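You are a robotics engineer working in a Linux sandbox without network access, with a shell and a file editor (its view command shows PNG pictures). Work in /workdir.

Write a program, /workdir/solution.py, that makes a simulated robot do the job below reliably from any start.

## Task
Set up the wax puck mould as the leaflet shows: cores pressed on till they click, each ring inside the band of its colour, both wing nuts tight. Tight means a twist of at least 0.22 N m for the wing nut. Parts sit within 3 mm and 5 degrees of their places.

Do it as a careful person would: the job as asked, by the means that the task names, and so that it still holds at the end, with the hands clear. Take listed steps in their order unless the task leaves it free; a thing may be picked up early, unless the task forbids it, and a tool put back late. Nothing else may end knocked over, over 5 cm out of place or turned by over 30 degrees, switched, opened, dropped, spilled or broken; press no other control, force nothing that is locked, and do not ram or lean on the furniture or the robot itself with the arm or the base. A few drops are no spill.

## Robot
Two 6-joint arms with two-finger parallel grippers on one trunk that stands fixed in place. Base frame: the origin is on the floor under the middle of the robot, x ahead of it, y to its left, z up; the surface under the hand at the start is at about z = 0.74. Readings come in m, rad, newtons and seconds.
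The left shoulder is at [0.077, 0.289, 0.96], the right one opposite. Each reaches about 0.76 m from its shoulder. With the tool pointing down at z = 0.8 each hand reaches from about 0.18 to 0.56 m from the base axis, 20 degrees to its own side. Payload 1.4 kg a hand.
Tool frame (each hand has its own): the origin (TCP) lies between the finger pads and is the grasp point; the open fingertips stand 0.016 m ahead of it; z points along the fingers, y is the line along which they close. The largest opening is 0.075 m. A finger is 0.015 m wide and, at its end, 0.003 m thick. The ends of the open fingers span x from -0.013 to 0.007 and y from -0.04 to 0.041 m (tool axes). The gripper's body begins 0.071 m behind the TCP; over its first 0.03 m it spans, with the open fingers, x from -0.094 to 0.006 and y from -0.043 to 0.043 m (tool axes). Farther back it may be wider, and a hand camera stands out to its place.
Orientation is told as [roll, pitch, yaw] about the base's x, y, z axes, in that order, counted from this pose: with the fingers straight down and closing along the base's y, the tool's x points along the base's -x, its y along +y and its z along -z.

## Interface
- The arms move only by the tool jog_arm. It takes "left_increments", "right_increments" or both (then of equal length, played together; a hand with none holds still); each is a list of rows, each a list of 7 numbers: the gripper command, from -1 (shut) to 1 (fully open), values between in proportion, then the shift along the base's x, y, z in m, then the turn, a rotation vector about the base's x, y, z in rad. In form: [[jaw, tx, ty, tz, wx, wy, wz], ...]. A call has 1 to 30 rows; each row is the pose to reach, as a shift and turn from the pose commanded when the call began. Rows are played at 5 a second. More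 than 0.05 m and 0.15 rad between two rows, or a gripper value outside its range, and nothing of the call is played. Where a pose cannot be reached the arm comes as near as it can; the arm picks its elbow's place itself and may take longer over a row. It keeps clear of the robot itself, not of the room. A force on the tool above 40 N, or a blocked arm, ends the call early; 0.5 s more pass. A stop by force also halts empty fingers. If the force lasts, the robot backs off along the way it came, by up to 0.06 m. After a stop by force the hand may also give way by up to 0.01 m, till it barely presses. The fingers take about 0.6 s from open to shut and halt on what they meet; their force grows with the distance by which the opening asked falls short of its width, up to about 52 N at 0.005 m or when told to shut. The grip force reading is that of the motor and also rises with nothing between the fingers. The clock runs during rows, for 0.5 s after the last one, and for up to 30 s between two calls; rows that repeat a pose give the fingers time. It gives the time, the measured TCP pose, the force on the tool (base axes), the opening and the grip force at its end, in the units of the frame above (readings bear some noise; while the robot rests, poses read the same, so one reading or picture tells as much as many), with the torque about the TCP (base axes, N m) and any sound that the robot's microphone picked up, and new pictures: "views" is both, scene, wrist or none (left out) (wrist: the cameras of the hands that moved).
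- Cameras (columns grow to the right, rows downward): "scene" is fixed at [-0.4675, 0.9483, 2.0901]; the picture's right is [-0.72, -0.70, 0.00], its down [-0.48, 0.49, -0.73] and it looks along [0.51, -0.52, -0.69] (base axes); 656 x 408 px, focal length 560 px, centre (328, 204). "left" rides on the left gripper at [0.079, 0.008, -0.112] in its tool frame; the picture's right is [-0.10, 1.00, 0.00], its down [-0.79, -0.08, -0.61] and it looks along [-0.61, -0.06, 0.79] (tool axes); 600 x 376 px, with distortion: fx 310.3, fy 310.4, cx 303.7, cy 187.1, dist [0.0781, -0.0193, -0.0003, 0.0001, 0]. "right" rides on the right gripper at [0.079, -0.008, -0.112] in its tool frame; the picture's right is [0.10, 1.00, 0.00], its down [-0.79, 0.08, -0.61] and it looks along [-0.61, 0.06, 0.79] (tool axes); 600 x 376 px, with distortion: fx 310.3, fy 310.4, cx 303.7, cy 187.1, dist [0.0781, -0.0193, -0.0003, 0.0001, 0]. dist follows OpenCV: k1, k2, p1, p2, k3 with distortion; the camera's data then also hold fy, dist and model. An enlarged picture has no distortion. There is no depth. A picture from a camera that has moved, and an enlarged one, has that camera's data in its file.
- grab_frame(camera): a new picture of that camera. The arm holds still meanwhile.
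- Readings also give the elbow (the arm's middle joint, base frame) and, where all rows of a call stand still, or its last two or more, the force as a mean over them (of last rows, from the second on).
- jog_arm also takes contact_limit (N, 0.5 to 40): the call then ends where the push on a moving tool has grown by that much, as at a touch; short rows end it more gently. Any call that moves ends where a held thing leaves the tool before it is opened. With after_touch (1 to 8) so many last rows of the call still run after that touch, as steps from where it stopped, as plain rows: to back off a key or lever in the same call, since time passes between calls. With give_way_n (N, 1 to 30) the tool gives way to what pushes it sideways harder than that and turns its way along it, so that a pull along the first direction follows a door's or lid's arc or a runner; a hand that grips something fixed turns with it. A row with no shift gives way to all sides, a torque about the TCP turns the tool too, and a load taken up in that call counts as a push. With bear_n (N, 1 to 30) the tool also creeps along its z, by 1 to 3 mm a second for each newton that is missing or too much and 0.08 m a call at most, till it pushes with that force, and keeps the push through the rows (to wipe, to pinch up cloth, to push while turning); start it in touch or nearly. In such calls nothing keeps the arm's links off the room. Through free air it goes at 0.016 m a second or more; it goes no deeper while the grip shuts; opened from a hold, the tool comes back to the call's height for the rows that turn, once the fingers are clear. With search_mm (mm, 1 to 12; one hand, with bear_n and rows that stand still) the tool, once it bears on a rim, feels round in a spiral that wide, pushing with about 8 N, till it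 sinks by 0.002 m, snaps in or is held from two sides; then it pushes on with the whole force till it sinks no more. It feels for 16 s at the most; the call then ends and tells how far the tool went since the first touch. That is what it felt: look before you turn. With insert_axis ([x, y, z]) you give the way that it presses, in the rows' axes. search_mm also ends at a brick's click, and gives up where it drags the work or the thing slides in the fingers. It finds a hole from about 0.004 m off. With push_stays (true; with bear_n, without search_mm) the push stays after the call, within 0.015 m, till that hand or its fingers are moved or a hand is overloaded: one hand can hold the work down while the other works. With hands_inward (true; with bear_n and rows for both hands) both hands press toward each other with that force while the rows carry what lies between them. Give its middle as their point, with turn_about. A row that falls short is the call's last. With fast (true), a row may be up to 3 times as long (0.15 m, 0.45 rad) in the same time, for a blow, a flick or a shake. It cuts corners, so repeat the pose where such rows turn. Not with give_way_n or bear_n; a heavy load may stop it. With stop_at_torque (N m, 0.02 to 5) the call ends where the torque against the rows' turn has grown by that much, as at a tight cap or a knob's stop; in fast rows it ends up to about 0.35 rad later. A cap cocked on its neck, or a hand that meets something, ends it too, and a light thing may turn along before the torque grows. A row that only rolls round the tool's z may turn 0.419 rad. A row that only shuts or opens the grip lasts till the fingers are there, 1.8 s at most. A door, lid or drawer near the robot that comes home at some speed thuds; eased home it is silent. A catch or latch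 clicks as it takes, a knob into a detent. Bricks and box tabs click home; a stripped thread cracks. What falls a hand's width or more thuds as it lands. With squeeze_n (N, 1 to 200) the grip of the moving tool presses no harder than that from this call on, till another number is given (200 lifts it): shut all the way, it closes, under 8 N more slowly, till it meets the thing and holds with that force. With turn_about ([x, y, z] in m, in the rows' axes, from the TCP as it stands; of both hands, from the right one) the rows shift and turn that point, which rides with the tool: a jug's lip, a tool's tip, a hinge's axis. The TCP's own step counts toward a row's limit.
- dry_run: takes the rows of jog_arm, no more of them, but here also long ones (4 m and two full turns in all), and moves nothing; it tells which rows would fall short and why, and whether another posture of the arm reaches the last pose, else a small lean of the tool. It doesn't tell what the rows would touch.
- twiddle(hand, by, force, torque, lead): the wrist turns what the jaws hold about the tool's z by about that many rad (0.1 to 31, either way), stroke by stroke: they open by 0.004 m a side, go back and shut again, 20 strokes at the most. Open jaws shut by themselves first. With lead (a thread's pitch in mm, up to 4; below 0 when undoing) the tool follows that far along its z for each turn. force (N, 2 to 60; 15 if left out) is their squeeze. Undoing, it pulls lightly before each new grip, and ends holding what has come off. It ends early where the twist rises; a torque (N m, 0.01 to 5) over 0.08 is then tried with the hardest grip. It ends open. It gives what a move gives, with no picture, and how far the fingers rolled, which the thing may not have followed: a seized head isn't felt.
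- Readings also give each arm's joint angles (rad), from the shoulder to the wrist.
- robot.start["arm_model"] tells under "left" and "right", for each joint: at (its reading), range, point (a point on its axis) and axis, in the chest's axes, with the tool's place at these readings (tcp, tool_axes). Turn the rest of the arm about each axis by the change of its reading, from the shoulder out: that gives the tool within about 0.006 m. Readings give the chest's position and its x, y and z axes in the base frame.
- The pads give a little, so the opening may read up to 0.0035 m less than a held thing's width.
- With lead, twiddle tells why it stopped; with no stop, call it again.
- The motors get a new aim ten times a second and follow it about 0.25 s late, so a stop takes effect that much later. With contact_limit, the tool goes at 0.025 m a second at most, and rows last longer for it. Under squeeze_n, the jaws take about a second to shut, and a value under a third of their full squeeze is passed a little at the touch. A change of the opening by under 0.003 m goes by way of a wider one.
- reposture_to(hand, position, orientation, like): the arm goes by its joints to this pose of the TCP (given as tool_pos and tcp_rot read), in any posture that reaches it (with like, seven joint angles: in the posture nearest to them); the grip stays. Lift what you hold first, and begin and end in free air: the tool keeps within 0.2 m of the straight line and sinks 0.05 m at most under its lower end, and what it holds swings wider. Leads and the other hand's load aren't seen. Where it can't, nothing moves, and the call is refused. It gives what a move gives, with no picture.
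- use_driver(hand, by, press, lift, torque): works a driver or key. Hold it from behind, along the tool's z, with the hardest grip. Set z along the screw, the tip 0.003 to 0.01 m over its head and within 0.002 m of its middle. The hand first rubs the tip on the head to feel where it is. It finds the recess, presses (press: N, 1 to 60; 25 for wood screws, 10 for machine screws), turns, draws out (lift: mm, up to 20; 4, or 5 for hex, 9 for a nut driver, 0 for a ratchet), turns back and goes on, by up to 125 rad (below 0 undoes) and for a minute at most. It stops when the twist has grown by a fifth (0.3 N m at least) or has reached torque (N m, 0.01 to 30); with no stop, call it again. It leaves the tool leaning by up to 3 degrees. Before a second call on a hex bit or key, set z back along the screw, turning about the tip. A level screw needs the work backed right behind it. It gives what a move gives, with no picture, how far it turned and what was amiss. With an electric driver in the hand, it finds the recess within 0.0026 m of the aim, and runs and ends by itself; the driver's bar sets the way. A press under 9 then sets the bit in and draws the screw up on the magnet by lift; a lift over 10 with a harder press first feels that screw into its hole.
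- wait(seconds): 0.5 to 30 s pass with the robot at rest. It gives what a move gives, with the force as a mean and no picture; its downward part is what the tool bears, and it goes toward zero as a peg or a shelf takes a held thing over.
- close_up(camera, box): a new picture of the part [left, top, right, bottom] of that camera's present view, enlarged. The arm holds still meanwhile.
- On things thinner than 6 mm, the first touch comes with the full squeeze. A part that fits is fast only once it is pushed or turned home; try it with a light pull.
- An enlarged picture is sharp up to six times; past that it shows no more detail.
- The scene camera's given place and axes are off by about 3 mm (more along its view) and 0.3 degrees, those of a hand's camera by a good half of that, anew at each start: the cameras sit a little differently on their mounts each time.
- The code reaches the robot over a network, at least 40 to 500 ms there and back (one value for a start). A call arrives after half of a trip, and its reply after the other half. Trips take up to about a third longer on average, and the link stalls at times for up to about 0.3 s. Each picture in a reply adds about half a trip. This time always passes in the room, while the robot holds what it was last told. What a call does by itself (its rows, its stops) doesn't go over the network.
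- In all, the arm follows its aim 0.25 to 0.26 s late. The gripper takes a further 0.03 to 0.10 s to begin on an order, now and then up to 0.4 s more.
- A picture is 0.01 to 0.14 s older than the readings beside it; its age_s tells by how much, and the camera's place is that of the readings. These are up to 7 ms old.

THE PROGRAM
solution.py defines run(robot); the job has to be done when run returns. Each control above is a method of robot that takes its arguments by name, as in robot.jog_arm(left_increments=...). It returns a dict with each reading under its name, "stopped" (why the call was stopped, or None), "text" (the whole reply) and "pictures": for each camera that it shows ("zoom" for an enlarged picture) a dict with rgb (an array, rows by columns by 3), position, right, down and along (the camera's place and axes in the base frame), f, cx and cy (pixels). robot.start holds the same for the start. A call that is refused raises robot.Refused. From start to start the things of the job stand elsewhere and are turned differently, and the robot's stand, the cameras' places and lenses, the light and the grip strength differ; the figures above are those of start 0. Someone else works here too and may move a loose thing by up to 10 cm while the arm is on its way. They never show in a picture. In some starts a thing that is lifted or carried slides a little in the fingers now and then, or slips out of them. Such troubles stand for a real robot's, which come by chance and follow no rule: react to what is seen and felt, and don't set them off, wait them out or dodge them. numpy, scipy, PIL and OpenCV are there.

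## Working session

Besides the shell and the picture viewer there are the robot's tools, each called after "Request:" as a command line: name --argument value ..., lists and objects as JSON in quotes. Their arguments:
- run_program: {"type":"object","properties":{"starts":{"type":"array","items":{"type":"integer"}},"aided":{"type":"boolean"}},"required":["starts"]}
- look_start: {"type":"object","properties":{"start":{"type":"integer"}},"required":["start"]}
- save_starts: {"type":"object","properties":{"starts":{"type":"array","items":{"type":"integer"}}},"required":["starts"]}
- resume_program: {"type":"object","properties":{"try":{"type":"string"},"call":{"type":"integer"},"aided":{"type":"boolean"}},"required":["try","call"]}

Start 0 reads:
clock: 0.0
left_tool_pos: [0.3169, 0.0986, 0.9639]
left_tcp_rot: [0.005, 0.009, -0.003]
left_wrist_force: [0.0, 0.1, 0.6]
left_torque: [0.01, -0.05, 0.02]
left_finger_gap: 0.0747
left_grip_force: 0.1
left_joint angles: [0.59, 0.358, 0.0, 1.468, 1.326, 1.571, 0.586]
left_elbow: [0.153, 0.2367, 1.2062]
right_tool_pos: [0.3367, -0.2054, 0.9628]
right_tcp_rot: [0.003, 0.004, 0.0]
right_wrist_force: [-0.4, 0.2, -0.4]
right_torque: [-0.01, 0.0, 0.01]
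right_finger_gap: 0.0749
right_grip_force: 0.0
right_joint angles: [0.284, 0.241, 0.0, 1.623, 1.279, 1.566, 0.284]
right_elbow: [0.1398, -0.2772, 1.2157]
chest position: [0.0, -0.0001, 0.96]
chest axes: [[1.0, 0.0, 0.0], [0.0, 1.0, 0.0], [0.0, 0.0, 1.0]]
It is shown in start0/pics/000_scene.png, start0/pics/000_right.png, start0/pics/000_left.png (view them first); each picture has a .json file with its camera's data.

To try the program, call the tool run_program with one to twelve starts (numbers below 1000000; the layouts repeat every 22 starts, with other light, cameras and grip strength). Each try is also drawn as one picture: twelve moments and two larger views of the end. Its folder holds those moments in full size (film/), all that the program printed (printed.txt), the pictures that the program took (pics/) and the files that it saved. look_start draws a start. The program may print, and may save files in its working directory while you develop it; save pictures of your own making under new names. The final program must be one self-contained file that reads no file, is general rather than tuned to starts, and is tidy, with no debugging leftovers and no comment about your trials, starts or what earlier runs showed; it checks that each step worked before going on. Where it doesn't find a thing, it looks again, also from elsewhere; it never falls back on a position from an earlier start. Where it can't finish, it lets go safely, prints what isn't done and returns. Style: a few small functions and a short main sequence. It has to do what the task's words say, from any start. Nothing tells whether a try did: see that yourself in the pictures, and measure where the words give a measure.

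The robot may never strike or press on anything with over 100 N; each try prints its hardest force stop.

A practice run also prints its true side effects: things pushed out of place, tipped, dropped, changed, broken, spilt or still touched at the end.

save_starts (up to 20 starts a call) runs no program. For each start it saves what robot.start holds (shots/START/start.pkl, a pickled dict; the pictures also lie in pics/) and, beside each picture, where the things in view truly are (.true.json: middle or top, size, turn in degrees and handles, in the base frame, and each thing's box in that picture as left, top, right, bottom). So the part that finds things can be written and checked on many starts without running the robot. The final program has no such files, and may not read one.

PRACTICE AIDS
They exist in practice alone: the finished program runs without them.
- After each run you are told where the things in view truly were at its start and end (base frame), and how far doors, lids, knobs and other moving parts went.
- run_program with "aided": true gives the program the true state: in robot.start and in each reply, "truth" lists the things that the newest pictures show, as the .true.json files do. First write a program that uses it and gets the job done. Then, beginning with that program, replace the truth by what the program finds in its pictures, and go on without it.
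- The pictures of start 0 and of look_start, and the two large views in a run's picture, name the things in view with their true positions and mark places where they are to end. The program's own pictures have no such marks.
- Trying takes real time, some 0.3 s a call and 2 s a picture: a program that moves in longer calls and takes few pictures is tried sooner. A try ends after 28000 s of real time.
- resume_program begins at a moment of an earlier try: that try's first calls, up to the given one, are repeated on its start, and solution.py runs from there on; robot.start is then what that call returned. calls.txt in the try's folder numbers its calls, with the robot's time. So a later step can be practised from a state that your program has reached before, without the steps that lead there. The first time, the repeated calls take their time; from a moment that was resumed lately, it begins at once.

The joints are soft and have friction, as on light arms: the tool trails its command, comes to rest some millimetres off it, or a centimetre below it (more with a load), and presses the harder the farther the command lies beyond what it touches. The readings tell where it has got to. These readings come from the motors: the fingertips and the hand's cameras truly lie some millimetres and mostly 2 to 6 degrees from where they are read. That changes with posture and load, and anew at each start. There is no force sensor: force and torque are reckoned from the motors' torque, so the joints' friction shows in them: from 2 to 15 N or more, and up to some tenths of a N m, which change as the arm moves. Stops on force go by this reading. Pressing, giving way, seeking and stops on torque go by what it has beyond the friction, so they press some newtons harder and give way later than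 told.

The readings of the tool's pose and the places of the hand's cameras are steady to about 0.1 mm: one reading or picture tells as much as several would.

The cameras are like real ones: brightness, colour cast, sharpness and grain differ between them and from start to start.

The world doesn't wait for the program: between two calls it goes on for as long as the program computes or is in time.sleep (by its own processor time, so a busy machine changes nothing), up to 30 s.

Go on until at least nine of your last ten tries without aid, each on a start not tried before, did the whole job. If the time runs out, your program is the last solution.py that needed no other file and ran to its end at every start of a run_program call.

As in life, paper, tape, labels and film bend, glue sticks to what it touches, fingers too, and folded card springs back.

```bash
cd /workdir; ls -laR . | head -50; cat start0/pics/*.json; nproc; free -g; python3 -c "import cv2, scipy, numpy; print(cv2.__version__, scipy.__version__, numpy.__version__)"; pip list 2>/dev/null
```

```text
.:
total 16
drwxr-xr-x  4 agent agent 4096 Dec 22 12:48 .
drwxr-xr-x 22 root  root  4096 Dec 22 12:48 ..
drwxr-xr-x  2 agent agent 4096 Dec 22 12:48 pics
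drwxr-xr-x  3 agent agent 4096 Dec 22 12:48 start0

./pics:
total 8
drwxr-xr-x 2 agent agent 4096 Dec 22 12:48 .
drwxr-xr-x 4 agent agent 4096 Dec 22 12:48 ..

./start0:
total 12
drwxr-xr-x 3 agent agent 4096 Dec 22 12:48 .
drwxr-xr-x 4 agent agent 4096 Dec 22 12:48 ..
drwxr-xr-x 2 agent agent 4096 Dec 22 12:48 pics

./start0/pics:
total 960
drwxr-xr-x 2 agent agent   4096 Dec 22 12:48 .
drwxr-xr-x 3 agent agent   4096 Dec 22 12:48 ..
-rw-r--r-- 1 agent agent    274 Jan  1  1970 000_left.json
-rw-r--r-- 1 agent agent 288262 Jan  1  1970 000_left.png
-rw-r--r-- 1 agent agent    278 Jan  1  1970 000_right.json
-rw-r--r-- 1 agent agent 259791 Jan  1  1970 000_right.png
-rw-r--r-- 1 agent agent    199 Jan  1  1970 000_scene.json
-rw-r--r-- 1 agent agent 407840 Jan  1  1970 000_scene.png
{"position": [0.2387, 0.105, 1.0779], "right": [0.1005, 0.995, 0.0051], "down": [0.7927, -0.0832, 0.604], "along": [0.6014, -0.0566, -0.797], "f": 310.3, "cx": 303.7, "cy": 187.1, "fy": 310.4, "dist": [0.0781, -0.0193, -0.0003, 0.0001, 0], "model": "radial", "age_s": 0.074}{"position": [0.2579, -0.2138, 1.0747], "right": [-0.0968, 0.9953, 0.0056], "down": [0.7894, 0.0734, 0.6096], "along": [0.6063, 0.0635, -0.7928], "f": 310.3, "cx": 303.7, "cy": 187.1, "fy": 310.4, "dist": [0.0781, -0.0193, -0.0003, 0.0001, 0], "model": "radial", "age_s": 0.066}{"position": [-0.4675, 0.9483, 2.0901], "right": [-0.716, -0.6981, 0.0], "down": [-0.4795, 0.4918, -0.7267], "along": [0.5073, -0.5203, -0.6869], "f": 560.5, "cx": 328.0, "cy": 204.0, "age_s": 0.069}2
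               total        used        free      shared  buff/cache   available
Mem:               3           0           3           0           0           3
Swap:              0           0           0
4.12.0 1.16.1 2.3.5
```

View /workdir/start0/pics/000_scene.png

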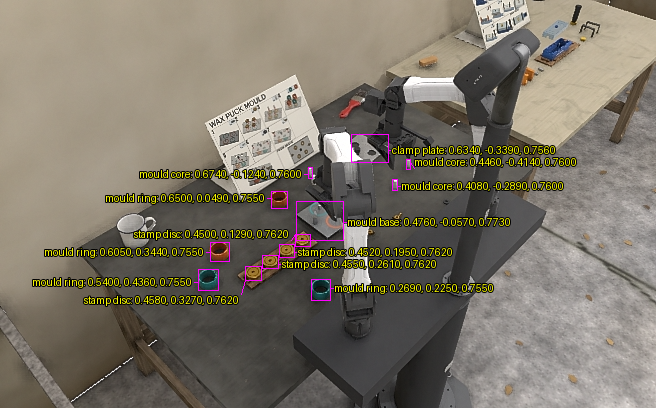

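View /workdir/start0/pics/000_right.png

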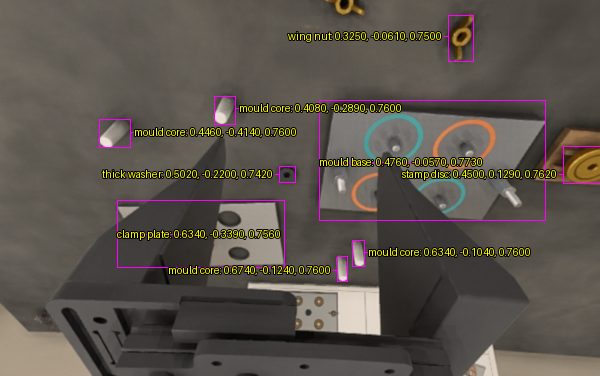

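View /workdir/start0/pics/000_left.png

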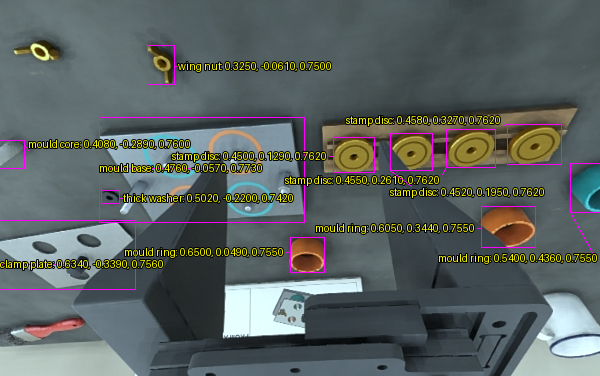

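Request:
save_starts --starts '[0,1,2,3,4,5,6,7,8,9,10,11,12,13,14,15,16,17,18,19]'

```text
shots/0: start.pkl, pics/000_scene.true.json, pics/000_right.true.json, pics/000_left.true.json
shots/1: start.pkl, pics/000_scene.true.json, pics/000_right.true.json, pics/000_left.true.json
shots/2: start.pkl, pics/000_scene.true.json, pics/000_right.true.json, pics/000_left.true.json
shots/3: start.pkl, pics/000_scene.true.json, pics/000_right.true.json, pics/000_left.true.json
shots/4: start.pkl, pics/000_scene.true.json, pics/000_right.true.json, pics/000_left.true.json
shots/5: start.pkl, pics/000_scene.true.json, pics/000_right.true.json, pics/000_left.true.json
shots/6: start.pkl, pics/000_scene.true.json, pics/000_right.true.json, pics/000_left.true.json
shots/7: start.pkl, pics/000_scene.true.json, pics/000_right.true.json, pics/000_left.true.json
shots/8: start.pkl, pics/000_scene.true.json, pics/000_right.true.json, pics/000_left.true.json
shots/9: start.pkl, pics/000_scene.true.json, pics/000_right.true.json, pics/000_left.true.json
shots/10: start.pkl, pics/000_scene.true.json, pics/000_right.true.json, pics/000_left.true.json
shots/11: start.pkl, pics/000_scene.true.json, pics/000_right.true.json, pics/000_left.true.json
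shots/12: start.pkl, pics/000_scene.true.json, pics/000_right.true.json, pics/000_left.true.json
shots/13: start.pkl, pics/000_scene.true.json, pics/000_right.true.json, pics/000_left.true.json
shots/14: start.pkl, pics/000_scene.true.json, pics/000_right.true.json, pics/000_left.true.json
shots/15: start.pkl, pics/000_scene.true.json, pics/000_right.true.json, pics/000_left.true.json
shots/16: start.pkl, pics/000_scene.true.json, pics/000_right.true.json, pics/000_left.true.json
shots/17: start.pkl, pics/000_scene.true.json, pics/000_right.true.json, pics/000_left.true.json
shots/18: start.pkl, pics/000_scene.true.json, pics/000_right.true.json, pics/000_left.true.json
shots/19: start.pkl, pics/000_scene.true.json, pics/000_right.true.json, pics/000_left.true.json
```

```bash
cd /workdir; ls -R shots | head -30; for f in shots/0/pics/*.true.json; do echo $f; cat $f; echo; done
```

```text
shots:
0
1
10
11
12
13
14
15
16
17
18
19
2
3
4
5
6
7
8
9

shots/0:
pics
start.pkl

shots/0/pics:
000_left.json
000_left.png
000_left.true.json
shots/0/pics/000_left.true.json
{"time_s": 0.0, "things": [{"name": "mould base", "centre": [0.476, -0.057, 0.773], "size": [0.23, 0.152, 0.067], "yaw": -91.0, "tilt": 0, "foot_top_z": [0.74, 0.807], "box": [99, 117, 304, 222]}, {"name": "stamp disc", "centre": [0.458, 0.327, 0.762], "size": [0.047, 0.047, 0.009], "yaw": -92.0, "tilt": 0, "foot_top_z": [0.758, 0.767], "box": [507, 124, 561, 164]}, {"name": "mould ring", "centre": [0.605, 0.344, 0.755], "size": [0.056, 0.056, 0.031], "yaw": 31.0, "tilt": 0, "foot_top_z": [0.74, 0.771], "box": [481, 206, 535, 247]}, {"name": "stamp disc", "centre": [0.455, 0.261, 0.762], "size": [0.047, 0.047, 0.009], "yaw": -92.0, "tilt": 0, "foot_top_z": [0.758, 0.767], "box": [446, 129, 495, 167]}, {"name": "mould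 ring", "centre": [0.269, 0.225, 0.755], "size": [0.056, 0.056, 0.031], "yaw": -76.0, "tilt": 0, "foot_top_z": [0.74, 0.771]}, {"name": "stamp disc", "centre": [0.452, 0.195, 0.762], "size": [0.047, 0.047, 0.009], "yaw": -92.0, "tilt": 0, "foot_top_z": [0.758, 0.767], "box": [390, 133, 432, 170]}, {"name": "mould ring", "centre": [0.54, 0.436, 0.755], "size": [0.056, 0.056, 0.031], "yaw": 166.0, "tilt": 0, "foot_top_z": [0.74, 0.771], "box": [570, 163, 615, 212]}, {"name": "stamp disc", "centre": [0.45, 0.129, 0.762], "size": [0.047, 0.047, 0.009], "yaw": -92.0, "tilt": 0, "foot_top_z": [0.758, 0.767], "box": [333, 137, 374, 172]}, {"name": "mould ring", "centre": [0.65, 0.049, 0.755], "size": [0.056, 0.056, 0.031], "yaw": -89.0, "tilt": 0, "foot_top_z": [0.74, 0.771], "box": [290, 237, 324, 272]}, {"name": "clamp plate", "centre": [0.634, -0.339, 0.756], "size": [0.224, 0.14, 0.033], "yaw": 97.0, "tilt": 0, "foot_top_z": [0.74, 0.773], "box": [-8, 220, 135, 289]}, {"name": "thick washer", "centre": [0.502, -0.22, 0.742], "size": [0.022, 0.022, 0.005], "yaw": -83.0, "tilt": 0, "foot_top_z": [0.74, 0.745], "box": [101, 190, 119, 203]}, {"name": "mould core", "centre": [0.408, -0.289, 0.76], "size": [0.015, 0.015, 0.04], "yaw": -150.0, "tilt": 0, "foot_top_z": [0.74, 0.78], "box": [-7, 140, 24, 168]}, {"name": "mould core", "centre": [0.446, -0.414, 0.76], "size": [0.015, 0.015, 0.04], "yaw": -94.0, "tilt": 0, "foot_top_z": [0.74, 0.78]}, {"name": "mould core", "centre": [0.634, -0.104, 0.76], "size": [0.015, 0.015, 0.04], "yaw": 15.0, "tilt": 0, "foot_top_z": [0.74, 0.78]}, {"name": "mould core", "centre": [0.674, -0.124, 0.76], "size": [0.015, 0.015, 0.04], "yaw": 113.0, "tilt": 0, "foot_top_z": [0.74, 0.78]}, {"name": "wing nut", "centre": [0.325, -0.061, 0.75], "size":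 [0.038, 0.016, 0.02], "yaw": 6.0, "tilt": 0, "foot_top_z": [0.74, 0.76], "box": [147, 45, 174, 84]}]}
shots/0/pics/000_right.true.json
{"time_s": 0.0, "things": [{"name": "mould base", "centre": [0.476, -0.057, 0.773], "size": [0.23, 0.152, 0.067], "yaw": -91.0, "tilt": 0, "foot_top_z": [0.74, 0.807], "box": [319, 100, 545, 220]}, {"name": "stamp disc", "centre": [0.458, 0.327, 0.762], "size": [0.047, 0.047, 0.009], "yaw": -92.0, "tilt": 0, "foot_top_z": [0.758, 0.767]}, {"name": "mould ring", "centre": [0.605, 0.344, 0.755], "size": [0.056, 0.056, 0.031], "yaw": 31.0, "tilt": 0, "foot_top_z": [0.74, 0.771]}, {"name": "stamp disc", "centre": [0.455, 0.261, 0.762], "size": [0.047, 0.047, 0.009], "yaw": -92.0, "tilt": 0, "foot_top_z": [0.758, 0.767]}, {"name": "mould ring", "centre": [0.269, 0.225, 0.755], "size": [0.056, 0.056, 0.031], "yaw": -76.0, "tilt": 0, "foot_top_z": [0.74, 0.771]}, {"name": "stamp disc", "centre": [0.452, 0.195, 0.762], "size": [0.047, 0.047, 0.009], "yaw": -92.0, "tilt": 0, "foot_top_z": [0.758, 0.767]}, {"name": "mould ring", "centre": [0.54, 0.436, 0.755], "size": [0.056, 0.056, 0.031], "yaw": 166.0, "tilt": 0, "foot_top_z": [0.74, 0.771]}, {"name": "stamp disc", "centre": [0.45, 0.129, 0.762], "size": [0.047, 0.047, 0.009], "yaw": -92.0, "tilt": 0, "foot_top_z": [0.758, 0.767], "box": [563, 146, 615, 183]}, {"name": "mould ring", "centre": [0.65, 0.049, 0.755], "size": [0.056, 0.056, 0.031], "yaw": -89.0, "tilt": 0, "foot_top_z": [0.74, 0.771]}, {"name": "clamp plate", "centre": [0.634, -0.339, 0.756], "size": [0.224, 0.14, 0.033], "yaw": 97.0, "tilt": 0, "foot_top_z": [0.74, 0.773], "box": [117, 200, 284, 267]}, {"name": "thick washer", "centre": [0.502, -0.22, 0.742], "size": [0.022, 0.022, 0.005], "yaw": -83.0, "tilt": 0, "foot_top_z": [0.74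, 0.745], "box": [279, 166, 295, 182]}, {"name": "mould core", "centre": [0.408, -0.289, 0.76], "size": [0.015, 0.015, 0.04], "yaw": -150.0, "tilt": 0, "foot_top_z": [0.74, 0.78], "box": [214, 96, 235, 124]}, {"name": "mould core", "centre": [0.446, -0.414, 0.76], "size": [0.015, 0.015, 0.04], "yaw": -94.0, "tilt": 0, "foot_top_z": [0.74, 0.78], "box": [99, 119, 130, 147]}, {"name": "mould core", "centre": [0.634, -0.104, 0.76], "size": [0.015, 0.015, 0.04], "yaw": 15.0, "tilt": 0, "foot_top_z": [0.74, 0.78], "box": [352, 240, 364, 266]}, {"name": "mould core", "centre": [0.674, -0.124, 0.76], "size": [0.015, 0.015, 0.04], "yaw": 113.0, "tilt": 0, "foot_top_z": [0.74, 0.78], "box": [337, 256, 347, 281]}, {"name": "wing nut", "centre": [0.325, -0.061, 0.75], "size": [0.038, 0.016, 0.02], "yaw": 6.0, "tilt": 0, "foot_top_z": [0.74, 0.76], "box": [448, 15, 473, 61]}]}
shots/0/pics/000_scene.true.json
{"time_s": 0.0, "things": [{"name": "mould base", "centre": [0.476, -0.057, 0.773], "size": [0.23, 0.152, 0.067], "yaw": -91.0, "tilt": 0, "foot_top_z": [0.74, 0.807], "box": [296, 201, 343, 240]}, {"name": "stamp disc", "centre": [0.458, 0.327, 0.762], "size": [0.047, 0.047, 0.009], "yaw": -92.0, "tilt": 0, "foot_top_z": [0.758, 0.767], "box": [245, 266, 261, 280]}, {"name": "mould ring", "centre": [0.605, 0.344, 0.755], "size": [0.056, 0.056, 0.031], "yaw": 31.0, "tilt": 0, "foot_top_z": [0.74, 0.771], "box": [210, 242, 229, 261]}, {"name": "stamp disc", "centre": [0.455, 0.261, 0.762], "size": [0.047, 0.047, 0.009], "yaw": -92.0, "tilt": 0, "foot_top_z": [0.758, 0.767], "box": [262, 255, 278, 268]}, {"name": "mould ring", "centre": [0.269, 0.225, 0.755], "size": [0.056, 0.056, 0.031], "yaw": -76.0, "tilt": 0, "foot_top_z": [0.74, 0.771], "box": [311, 279, 330, 300]}, {"name":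 "stamp disc", "centre": [0.452, 0.195, 0.762], "size": [0.047, 0.047, 0.009], "yaw": -92.0, "tilt": 0, "foot_top_z": [0.758, 0.767], "box": [279, 244, 294, 257]}, {"name": "mould ring", "centre": [0.54, 0.436, 0.755], "size": [0.056, 0.056, 0.031], "yaw": 166.0, "tilt": 0, "foot_top_z": [0.74, 0.771], "box": [198, 269, 218, 290]}, {"name": "stamp disc", "centre": [0.45, 0.129, 0.762], "size": [0.047, 0.047, 0.009], "yaw": -92.0, "tilt": 0, "foot_top_z": [0.758, 0.767], "box": [295, 234, 310, 246]}, {"name": "mould ring", "centre": [0.65, 0.049, 0.755], "size": [0.056, 0.056, 0.031], "yaw": -89.0, "tilt": 0, "foot_top_z": [0.74, 0.771], "box": [271, 191, 287, 208]}, {"name": "clamp plate", "centre": [0.634, -0.339, 0.756], "size": [0.224, 0.14, 0.033], "yaw": 97.0, "tilt": 0, "foot_top_z": [0.74, 0.773], "box": [351, 134, 388, 162]}, {"name": "thick washer", "centre": [0.502, -0.22, 0.742], "size": [0.022, 0.022, 0.005], "yaw": -83.0, "tilt": 0, "foot_top_z": [0.74, 0.745]}, {"name": "mould core", "centre": [0.408, -0.289, 0.76], "size": [0.015, 0.015, 0.04], "yaw": -150.0, "tilt": 0, "foot_top_z": [0.74, 0.78], "box": [392, 179, 397, 190]}, {"name": "mould core", "centre": [0.446, -0.414, 0.76], "size": [0.015, 0.015, 0.04], "yaw": -94.0, "tilt": 0, "foot_top_z": [0.74, 0.78], "box": [406, 159, 410, 169]}, {"name": "mould core", "centre": [0.634, -0.104, 0.76], "size": [0.015, 0.015, 0.04], "yaw": 15.0, "tilt": 0, "foot_top_z": [0.74, 0.78]}, {"name": "mould core", "centre": [0.674, -0.124, 0.76], "size": [0.015, 0.015, 0.04], "yaw": 113.0, "tilt": 0, "foot_top_z": [0.74, 0.78], "box": [308, 167, 312, 178]}, {"name": "wing nut", "centre": [0.325, -0.061, 0.75], "size": [0.038, 0.016, 0.02], "yaw": 6.0, "tilt": 0, "foot_top_z": [0.74, 0.76]}]}
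```

```bash
cd /workdir; cat > solution.py <<'EOF'
import numpy as np
def run(robot):
    print({k:v for k,v in robot.start.items() if k not in('pictures',)})
    r=robot.close_up(camera="scene", box=[200,70,325,195])
    print(r['text'])
    print({k:(v if k!='rgb' else v.shape) for k,v in r['pictures']['zoom'].items()})
    r=robot.close_up(camera="scene", box=[210,110,280,180])
    r=robot.close_up(camera="scene", box=[255,80,325,150])
    r=robot.close_up(camera="scene", box=[160,100,460,320])
    print({k:(v if k!='rgb' else v.shape) for k,v in r['pictures']['zoom'].items()})
    print(dir(robot))
EOF
python3 -c "
import pickle
s=pickle.load(open('shots/0/start.pkl','rb'))
for k,v in s.items():
    if k!='pictures': print(k,v)
"
```

```text
stopped None
text clock: 0.0
left_tool_pos: [0.3169, 0.0986, 0.9639]
left_tcp_rot: [0.005, 0.009, -0.003]
left_wrist_force: [0.0, 0.1, 0.6]
left_torque: [0.01, -0.05, 0.02]
left_finger_gap: 0.0747
left_grip_force: 0.1
left_joint angles: [0.59, 0.358, 0.0, 1.468, 1.326, 1.571, 0.586]
left_elbow: [0.153, 0.2367, 1.2062]
right_tool_pos: [0.3367, -0.2054, 0.9628]
right_tcp_rot: [0.003, 0.004, 0.0]
right_wrist_force: [-0.4, 0.2, -0.4]
right_torque: [-0.01, 0.0, 0.01]
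right_finger_gap: 0.0749
right_grip_force: 0.0
right_joint angles: [0.284, 0.241, 0.0, 1.623, 1.279, 1.566, 0.284]
right_elbow: [0.1398, -0.2772, 1.2157]
chest position: [0.0, -0.0001, 0.96]
chest axes: [[1.0, 0.0, 0.0], [0.0, 1.0, 0.0], [0.0, 0.0, 1.0]]
clock 0.0
left_tool_pos [0.3169, 0.0986, 0.9639]
left_tcp_rot [0.005, 0.009, -0.003]
left_wrist_force [0.0, 0.1, 0.6]
left_torque [0.01, -0.05, 0.02]
left_finger_gap 0.0747
left_grip_force 0.1
left_joint angles [0.59, 0.358, 0.0, 1.468, 1.326, 1.571, 0.586]
left_elbow [0.153, 0.2367, 1.2062]
right_tool_pos [0.3367, -0.2054, 0.9628]
right_tcp_rot [0.003, 0.004, 0.0]
right_wrist_force [-0.4, 0.2, -0.4]
right_torque [-0.01, 0.0, 0.01]
right_finger_gap 0.0749
right_grip_force 0.0
right_joint angles [0.284, 0.241, 0.0, 1.623, 1.279, 1.566, 0.284]
right_elbow [0.1398, -0.2772, 1.2157]
chest position [0.0, -0.0001, 0.96]
chest axes [[1.0, 0.0, 0.0], [0.0, 1.0, 0.0], [0.0, 0.0, 1.0]]
arm_model {'left': {'at': [0.58992, 0.35709, 0.0, 1.4673, 1.32697, 1.5701, 0.5873], 'range': [[-2.58309, 3.01942], [-1.53589, 2.05949], [0.0, 0.0], [0.03491, 3.05433], [-1.53589, 1.53589], [0.03491, 3.10669], [-2.05949, 2.05949]], 'point': [[0.06, 0.3, -0.0409], [0.0766, 0.2889, 0.0], [0.0766, 0.2889, 0.0], [0.1533, 0.2375, 0.2473], [0.3629, 0.0972, 0.2439], [0.3951, 0.0756, 0.1695], [0.362, 0.0978, 0.1346]], 'axis': [[0.0, 0.0, -1.0], [0.5564, 0.8309, 0.0], [0.0, 0.0, 0.0], [0.5564, 0.8309, 0.0], [0.5564, 0.8309, 0.0], [0.8309, -0.5563, -0.0099], [0.0087, -0.0049, 1.0]], 'slides': [False, False, False, False, False, False, False], 'tcp': [0.3168, 0.0985, 0.004], 'tool_axes': [[-1.0, 0.0027, 0.0087], [0.0027, 1.0, 0.0049], [-0.0087, 0.0049, -1.0]]}, 'right': {'at': [0.28466, 0.24068, 0.0, 1.62385, 1.27898, 1.56643, 0.28519], 'range': [[-2.58309, 3.01942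], [-1.53589, 2.05949], [0.0, 0.0], [0.03491, 3.05433], [-1.53589, 1.53589], [0.03491, 3.10669], [-2.05949, 2.05949]], 'point': [[0.06, -0.3, -0.0409], [0.0792, -0.2944, 0.0], [0.0792, -0.2944, 0.0], [0.1396, -0.2767, 0.2564], [0.3813, -0.2059, 0.2429], [0.4191, -0.1949, 0.1688], [0.3811, -0.2059, 0.1336]], 'axis': [[0.0, 0.0, 1.0], [-0.2808, 0.9598, 0.0], [0.0, 0.0, 0.0], [-0.2808, 0.9598, 0.0], [-0.2808, 0.9598, 0.0], [-0.9598, -0.2808, 0.002], [-0.0031, 0.0037, -1.0]], 'slides': [False, False, False, False, False, False, False], 'tcp': [0.3367, -0.2054, 0.0027], 'tool_axes': [[-1.0, 0.0005, 0.0031], [0.0006, 1.0, 0.0037], [-0.0031, 0.0037, -1.0]]}}
```

Request:
run_program --starts '[0]' --aided true

```text
start 0: the program ran to its end; ended at 1 s after 4 calls; force stops 0; side effects: none; picture: runs/002_start0/film.png
truly, at the start (base frame, m): mould base middle [0.476, -0.057, 0.773], turned -91.0 degrees; stamp disc middle [0.458, 0.327, 0.762], turned -92.0 degrees; mould ring middle [0.605, 0.344, 0.755], turned 31.0 degrees; stamp disc middle [0.455, 0.261, 0.762], turned -92.0 degrees; mould ring middle [0.269, 0.225, 0.755], turned -76.0 degrees; stamp disc middle [0.452, 0.195, 0.762], turned -92.0 degrees; mould ring middle [0.54, 0.436, 0.755], turned 166.0 degrees; stamp disc middle [0.45, 0.129, 0.762], turned -92.0 degrees; mould ring middle [0.65, 0.049, 0.755], turned -89.0 degrees; clamp plate middle [0.634, -0.339, 0.756], turned 97.0 degrees; thick washer middle [0.502, -0.22, 0.742], turned -83.0 degrees; mould core middle [0.408, -0.289, 0.76], turned -150.0 degrees; mould core middle [0.446, -0.414, 0.76], turned -94.0 degrees; mould core middle [0.634, -0.104, 0.76], turned 15.0 degrees; mould core middle [0.674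, -0.124, 0.76], turned 113.0 degrees; wing nut middle [0.325, -0.061, 0.75], turned 6.0 degrees
truly, at the end (base frame, m): mould base middle [0.476, -0.057, 0.773], turned -91.0 degrees; stamp disc middle [0.458, 0.327, 0.762], turned -92.0 degrees; mould ring middle [0.605, 0.344, 0.755], turned 31.0 degrees; stamp disc middle [0.455, 0.261, 0.762], turned -92.0 degrees; mould ring middle [0.269, 0.225, 0.755], turned -76.0 degrees; stamp disc middle [0.452, 0.195, 0.762], turned -92.0 degrees; mould ring middle [0.54, 0.436, 0.755], turned 166.0 degrees; stamp disc middle [0.45, 0.129, 0.762], turned -92.0 degrees; mould ring middle [0.65, 0.049, 0.755], turned -89.0 degrees; clamp plate middle [0.634, -0.339, 0.756], turned 97.0 degrees; thick washer middle [0.502, -0.22, 0.742], turned -83.0 degrees; thick washer middle [0.233, -0.36, 0.742], turned -47.0 degrees; mould core middle [0.408, -0.289, 0.76], turned -150.0 degrees; mould core middle [0.446, -0.414, 0.76], turned -94.0 degrees; mould core middle [0.634, -0.104, 0.76], turned 15.0 degrees; mould core middle [0.674, -0.124, 0.76], turned 113.0 degrees
, 1.4673, 1.32697, 1.5701, 0.5873], 'range': [[-2.58309, 3.01942], [-1.53589, 2.05949], [0.0, 0.0], [0.03491, 3.05433], [-1.53589, 1.53589], [0.03491, 3.10669], [-2.05949, 2.05949]], 'point': [[0.06, 0.3, -0.0409], [0.0766, 0.2889, 0.0], [0.0766, 0.2889, 0.0], [0.1533, 0.2375, 0.2473], [0.3629, 0.0972, 0.2439], [0.3951, 0.0756, 0.1695], [0.362, 0.0978, 0.1346]], 'axis': [[0.0, 0.0, -1.0], [0.5564, 0.8309, 0.0], [0.0, 0.0, 0.0], [0.5564, 0.8309, 0.0], [0.5564, 0.8309, 0.0], [0.8309, -0.5563, -0.0099], [0.0087, -0.0049, 1.0]], 'slides': [False, False, False, False, False, False, False], 'tcp': [0.3168, 0.0985, 0.004], 'tool_axes': [[-1.0, 0.0027, 0.0087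], [0.0027, 1.0, 0.0049], [-0.0087, 0.0049, -1.0]]}, 'right': {'at': [0.28466, 0.24068, 0.0, 1.62385, 1.27898, 1.56643, 0.28519], 'range': [[-2.58309, 3.01942], [-1.53589, 2.05949], [0.0, 0.0], [0.03491, 3.05433], [-1.53589, 1.53589], [0.03491, 3.10669], [-2.05949, 2.05949]], 'point': [[0.06, -0.3, -0.0409], [0.0792, -0.2944, 0.0], [0.0792, -0.2944, 0.0], [0.1396, -0.2767, 0.2564], [0.3813, -0.2059, 0.2429], [0.4191, -0.1949, 0.1688], [0.3811, -0.2059, 0.1336]], 'axis': [[0.0, 0.0, 1.0], [-0.2808, 0.9598, 0.0], [0.0, 0.0, 0.0], [-0.2808, 0.9598, 0.0], [-0.2808, 0.9598, 0.0], [-0.9598, -0.2808, 0.002], [-0.0031, 0.0037, -1.0]], 'slides': [False, False, False, False, False, False, False], 'tcp': [0.3367, -0.2054, 0.0027], 'tool_axes': [[-1.0, 0.0005, 0.0031], [0.0006, 1.0, 0.0037], [-0.0031, 0.0037, -1.0]]}}}
3.26 times; it has an f, cx and cy of its own
{'position': array([-0.4675,  0.9483,  2.0901]), 'right': array([-0.716 , -0.6981,  0.    ]), 'down': array([-0.4795,  0.4918, -0.7267]), 'along': array([ 0.5073, -0.5203, -0.6869]), 'f': 1829.4, 'cx': 541.8, 'cy': 437.4, 'age_s': 0.08, 'rgb': (408, 656, 3)}
{'position': array([-0.4675,  0.9483,  2.0901]), 'right': array([-0.716 , -0.6981,  0.    ]), 'down': array([-0.4795,  0.4918, -0.7267]), 'along': array([ 0.5073, -0.5203, -0.6869]), 'f': 1039.4, 'cx': 361.4, 'cy': 192.9, 'age_s': 0.093, 'rgb': (408, 656, 3)}
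['Refused', '__class__', '__delattr__', '__dict__', '__dir__', '__doc__', '__eq__', '__firstlineno__', '__format__', '__ge__', '__getattr__', '__getattribute__', '__getstate__', '__gt__', '__hash__', '__init__', '__init_subclass__', '__le__', '__lt__', '__module__', '__ne__', '__new__', '__reduce__', '__reduce_ex__', '__repr__', '__setattr__', '__sizeof__', '__static_attributes__', '__str__', '__subclasshook__', '__weakref__', '_answer', '_n', 'start']
```

Request:
save_starts --starts '[20,21]'

```text
shots/20: start.pkl, pics/000_scene.true.json, pics/000_right.true.json, pics/000_left.true.json
shots/21: start.pkl, pics/000_scene.true.json, pics/000_right.true.json, pics/000_left.true.json
```

```bash
cd /workdir; ls -R runs | head -60; cat runs/002_start0/calls.txt; head -c 6000 runs/002_start0/printed.txt
```

```text
runs:
002_start0

runs/002_start0:
calls.txt
film
film.png
pics
printed.txt
solution.py

runs/002_start0/film:
00_0s.png
01_0s.png
02_0s.png
03_0s.png
04_0s.png
05_0s.png
06_1s.png
07_1s.png
08_1s.png
09_1s.png
10_1s.png
11_1s.png

runs/002_start0/pics:
000_left.json
000_left.png
000_right.json
000_right.png
000_scene.json
000_scene.png
001_zoom.json
001_zoom.png
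002_zoom.json
002_zoom.png
003_zoom.json
003_zoom.png
004_zoom.json
004_zoom.png
1 0.1 s close_up
2 0.4 s close_up
3 0.7 s close_up
4 0.9 s close_up
{'stopped': None, 'text': 'clock: 0.0\nleft_tool_pos: [0.3169, 0.0986, 0.9639]\nleft_tcp_rot: [0.005, 0.009, -0.003]\nleft_wrist_force: [0.0, 0.1, 0.6]\nleft_torque: [0.01, -0.05, 0.02]\nleft_finger_gap: 0.0747\nleft_grip_force: 0.1\nleft_joint angles: [0.59, 0.358, 0.0, 1.468, 1.326, 1.571, 0.586]\nleft_elbow: [0.153, 0.2367, 1.2062]\nright_tool_pos: [0.3367, -0.2054, 0.9628]\nright_tcp_rot: [0.003, 0.004, 0.0]\nright_wrist_force: [-0.4, 0.2, -0.4]\nright_torque: [-0.01, 0.0, 0.01]\nright_finger_gap: 0.0749\nright_grip_force: 0.0\nright_joint angles: [0.284, 0.241, 0.0, 1.623, 1.279, 1.566, 0.284]\nright_elbow: [0.1398, -0.2772, 1.2157]\nchest position: [0.0, -0.0001, 0.96]\nchest axes: [[1.0, 0.0, 0.0], [0.0, 1.0, 0.0], [0.0, 0.0, 1.0]]', 'clock': 0.0, 'left_tool_pos': [0.3169, 0.0986, 0.9639], 'left_tcp_rot': [0.005, 0.009, -0.003], 'left_wrist_force': [0.0, 0.1, 0.6], 'left_torque': [0.01, -0.05, 0.02], 'left_finger_gap': 0.0747, 'left_grip_force': 0.1, 'left_joint angles': [0.59, 0.358, 0.0, 1.468, 1.326, 1.571, 0.586], 'left_elbow': [0.153, 0.2367, 1.2062], 'right_tool_pos': [0.3367, -0.2054, 0.9628], 'right_tcp_rot': [0.003, 0.004, 0.0], 'right_wrist_force': [-0.4, 0.2, -0.4], 'right_torque': [-0.01, 0.0, 0.01], 'right_finger_gap': 0.0749, 'right_grip_force': 0.0, 'right_joint angles': [0.284, 0.241, 0.0, 1.623, 1.279, 1.566, 0.284], 'right_elbow': [0.1398, -0.2772, 1.2157], 'chest position': [0.0, -0.0001, 0.96], 'chest axes': [[1.0, 0.0, 0.0], [0.0, 1.0, 0.0], [0.0, 0.0, 1.0]], 'truth': [{'name': 'mould base', 'centre': [0.476, -0.057, 0.773], 'size': [0.23, 0.152, 0.067], 'yaw': -91.0, 'tilt': 0, 'foot_top_z': [0.74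, 0.807]}, {'name': 'stamp disc', 'centre': [0.458, 0.327, 0.762], 'size': [0.047, 0.047, 0.009], 'yaw': -92.0, 'tilt': 0, 'foot_top_z': [0.758, 0.767]}, {'name': 'mould ring', 'centre': [0.605, 0.344, 0.755], 'size': [0.056, 0.056, 0.031], 'yaw': 31.0, 'tilt': 0, 'foot_top_z': [0.74, 0.771]}, {'name': 'stamp disc', 'centre': [0.455, 0.261, 0.762], 'size': [0.047, 0.047, 0.009], 'yaw': -92.0, 'tilt': 0, 'foot_top_z': [0.758, 0.767]}, {'name': 'mould ring', 'centre': [0.269, 0.225, 0.755], 'size': [0.056, 0.056, 0.031], 'yaw': -76.0, 'tilt': 0, 'foot_top_z': [0.74, 0.771]}, {'name': 'stamp disc', 'centre': [0.452, 0.195, 0.762], 'size': [0.047, 0.047, 0.009], 'yaw': -92.0, 'tilt': 0, 'foot_top_z': [0.758, 0.767]}, {'name': 'mould ring', 'centre': [0.54, 0.436, 0.755], 'size': [0.056, 0.056, 0.031], 'yaw': 166.0, 'tilt': 0, 'foot_top_z': [0.74, 0.771]}, {'name': 'stamp disc', 'centre': [0.45, 0.129, 0.762], 'size': [0.047, 0.047, 0.009], 'yaw': -92.0, 'tilt': 0, 'foot_top_z': [0.758, 0.767]}, {'name': 'mould ring', 'centre': [0.65, 0.049, 0.755], 'size': [0.056, 0.056, 0.031], 'yaw': -89.0, 'tilt': 0, 'foot_top_z': [0.74, 0.771]}, {'name': 'clamp plate', 'centre': [0.634, -0.339, 0.756], 'size': [0.224, 0.14, 0.033], 'yaw': 97.0, 'tilt': 0, 'foot_top_z': [0.74, 0.773]}, {'name': 'thick washer', 'centre': [0.502, -0.22, 0.742], 'size': [0.022, 0.022, 0.005], 'yaw': -83.0, 'tilt': 0, 'foot_top_z': [0.74, 0.745]}, {'name': 'mould core', 'centre': [0.408, -0.289, 0.76], 'size': [0.015, 0.015, 0.04], 'yaw': -150.0, 'tilt': 0, 'foot_top_z': [0.74, 0.78]}, {'name': 'mould core', 'centre': [0.446, -0.414, 0.76], 'size': [0.015, 0.015, 0.04], 'yaw': -94.0, 'tilt': 0, 'foot_top_z': [0.74, 0.78]}, {'name': 'mould core', 'centre': [0.634, -0.104, 0.76], 'size': [0.015, 0.015, 0.04], 'yaw':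 15.0, 'tilt': 0, 'foot_top_z': [0.74, 0.78]}, {'name': 'mould core', 'centre': [0.674, -0.124, 0.76], 'size': [0.015, 0.015, 0.04], 'yaw': 113.0, 'tilt': 0, 'foot_top_z': [0.74, 0.78]}, {'name': 'wing nut', 'centre': [0.325, -0.061, 0.75], 'size': [0.038, 0.016, 0.02], 'yaw': 6.0, 'tilt': 0, 'foot_top_z': [0.74, 0.76]}], 'arm_model': {'left': {'at': [0.58992, 0.35709, 0.0, 1.4673, 1.32697, 1.5701, 0.5873], 'range': [[-2.58309, 3.01942], [-1.53589, 2.05949], [0.0, 0.0], [0.03491, 3.05433], [-1.53589, 1.53589], [0.03491, 3.10669], [-2.05949, 2.05949]], 'point': [[0.06, 0.3, -0.0409], [0.0766, 0.2889, 0.0], [0.0766, 0.2889, 0.0], [0.1533, 0.2375, 0.2473], [0.3629, 0.0972, 0.2439], [0.3951, 0.0756, 0.1695], [0.362, 0.0978, 0.1346]], 'axis': [[0.0, 0.0, -1.0], [0.5564, 0.8309, 0.0], [0.0, 0.0, 0.0], [0.5564, 0.8309, 0.0], [0.5564, 0.8309, 0.0], [0.8309, -0.5563, -0.0099], [0.0087, -0.0049, 1.0]], 'slides': [False, False, False, False, False, False, False], 'tcp': [0.3168, 0.0985, 0.004], 'tool_axes': [[-1.0, 0.0027, 0.0087], [0.0027, 1.0, 0.0049], [-0.0087, 0.0049, -1.0]]}, 'right': {'at': [0.28466, 0.24068, 0.0, 1.62385, 1.27898, 1.56643, 0.28519], 'range': [[-2.58309, 3.01942], [-1.53589, 2.05949], [0.0, 0.0], [0.03491, 3.05433], [-1.53589, 1.53589], [0.03491, 3.10669], [-2.05949, 2.05949]], 'point': [[0.06, -0.3, -0.0409], [0.0792, -0.2944, 0.0], [0.0792, -0.2944, 0.0], [0.1396, -0.2767, 0.2564], [0.3813, -0.2059, 0.2429], [0.4191, -0.1949, 0.1688], [0.3811, -0.2059, 0.1336]], 'axis': [[0.0, 0.0, 1.0], [-0.2808, 0.9598, 0.0], [0.0, 0.0, 0.0], [-0.2808, 0.9598, 0.0], [-0.2808, 0.9598, 0.0], [-0.9598, -0.2808, 0.002], [-0.0031, 0.0037, -1.0]], 'slides': [False, False, False, False, False, False, False], 'tcp': [0.3367, -0.2054, 0.0027], 'tool_axes': [[-1.0, 0.0005, 0.0031],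 [0.0006, 1.0, 0.0037], [-0.0031, 0.0037, -1.0]]}}}
3.26 times; it has an f, cx and cy of its own
{'position': array([-0.4675,  0.9483,  2.0901]), 'right': array([-0.716 , -0.6981,  0.    ]), 'down': array([-0.4795,  0.4918, -0.7267]), 'along': array([ 0.5073, -0.5203, -0.6869]), 'f': 1829.4, 'cx': 541.8, 'cy': 437.4, 'age_s': 0.08, 'rgb': (408, 656, 3)}
{'position': array([-0.4675,  0.9483,  2.0901]), 'right': array([-0.716 , -0.6981,  0.    ]), 'down': array([-0.4795,  0.4918, -0.7267]), 'along': array([ 0.5073, -0.5203, -0.6869]), 'f': 1039.4, 'cx': 361.4, 'cy': 192.9, 'age_s': 0.093, 'rgb': (408, 656, 3)}
['Refused', '__class__', '__delattr__', '__dict__', '__dir__', '__doc__', '__eq__', '__firstlineno__', '__format__', '__ge_
```

View /workdir/runs/002_start0/film.png

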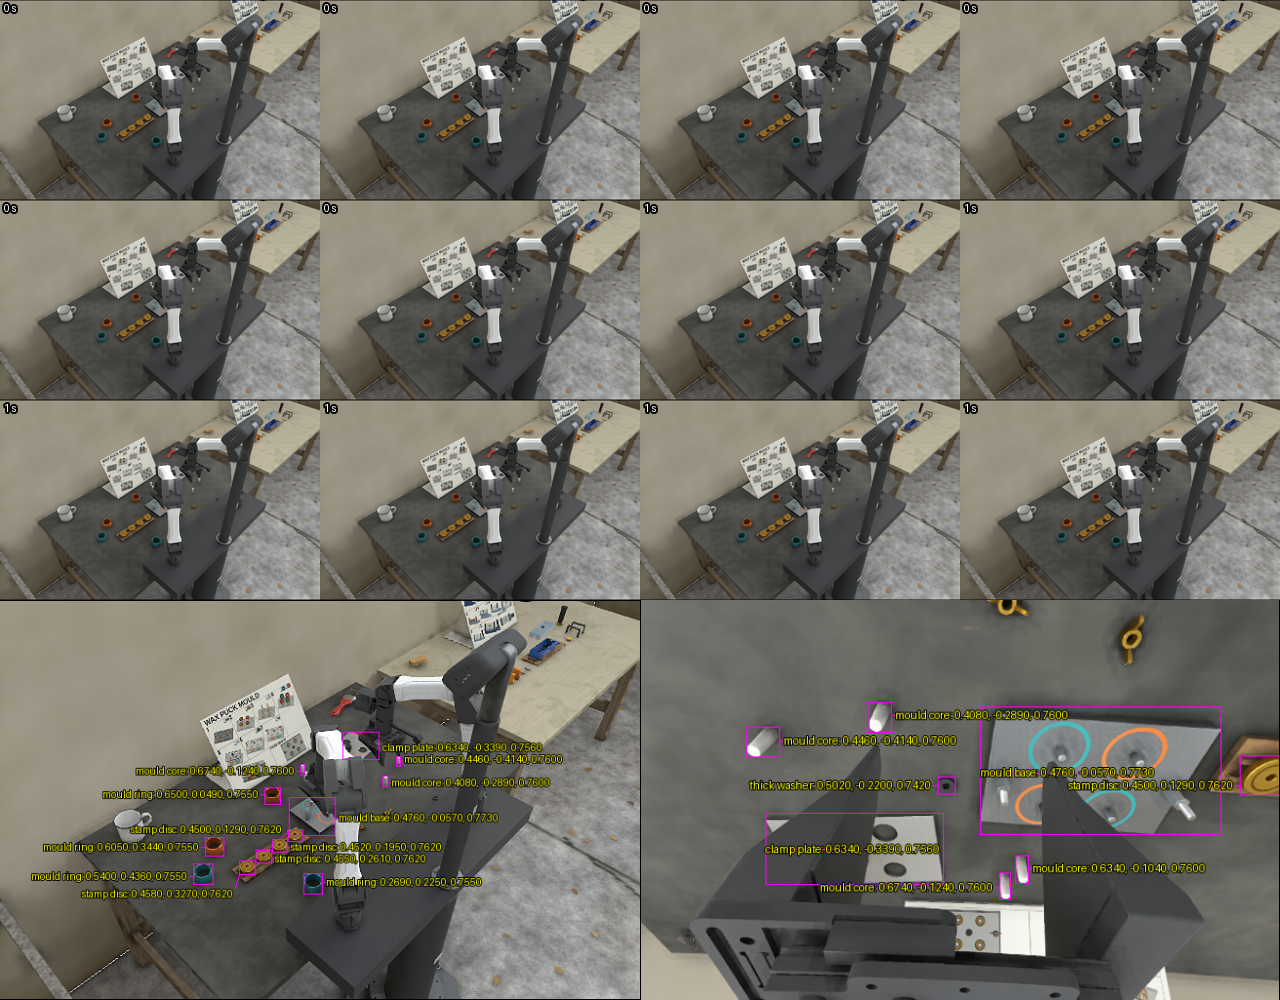

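```bash
cd /workdir; python3 -c "
import cv2,numpy as np
a=[cv2.imread(f'runs/002_start0/pics/00{i}_zoom.png') for i in (1,2,3,4)]
cv2.imwrite('/tmp/a.png',cv2.resize(np.vstack([np.hstack(a[:2]),np.hstack(a[2:])]),None,fx=1.4,fy=1.4,interpolation=cv2.INTER_CUBIC))
"
```

```text
(no output)
```

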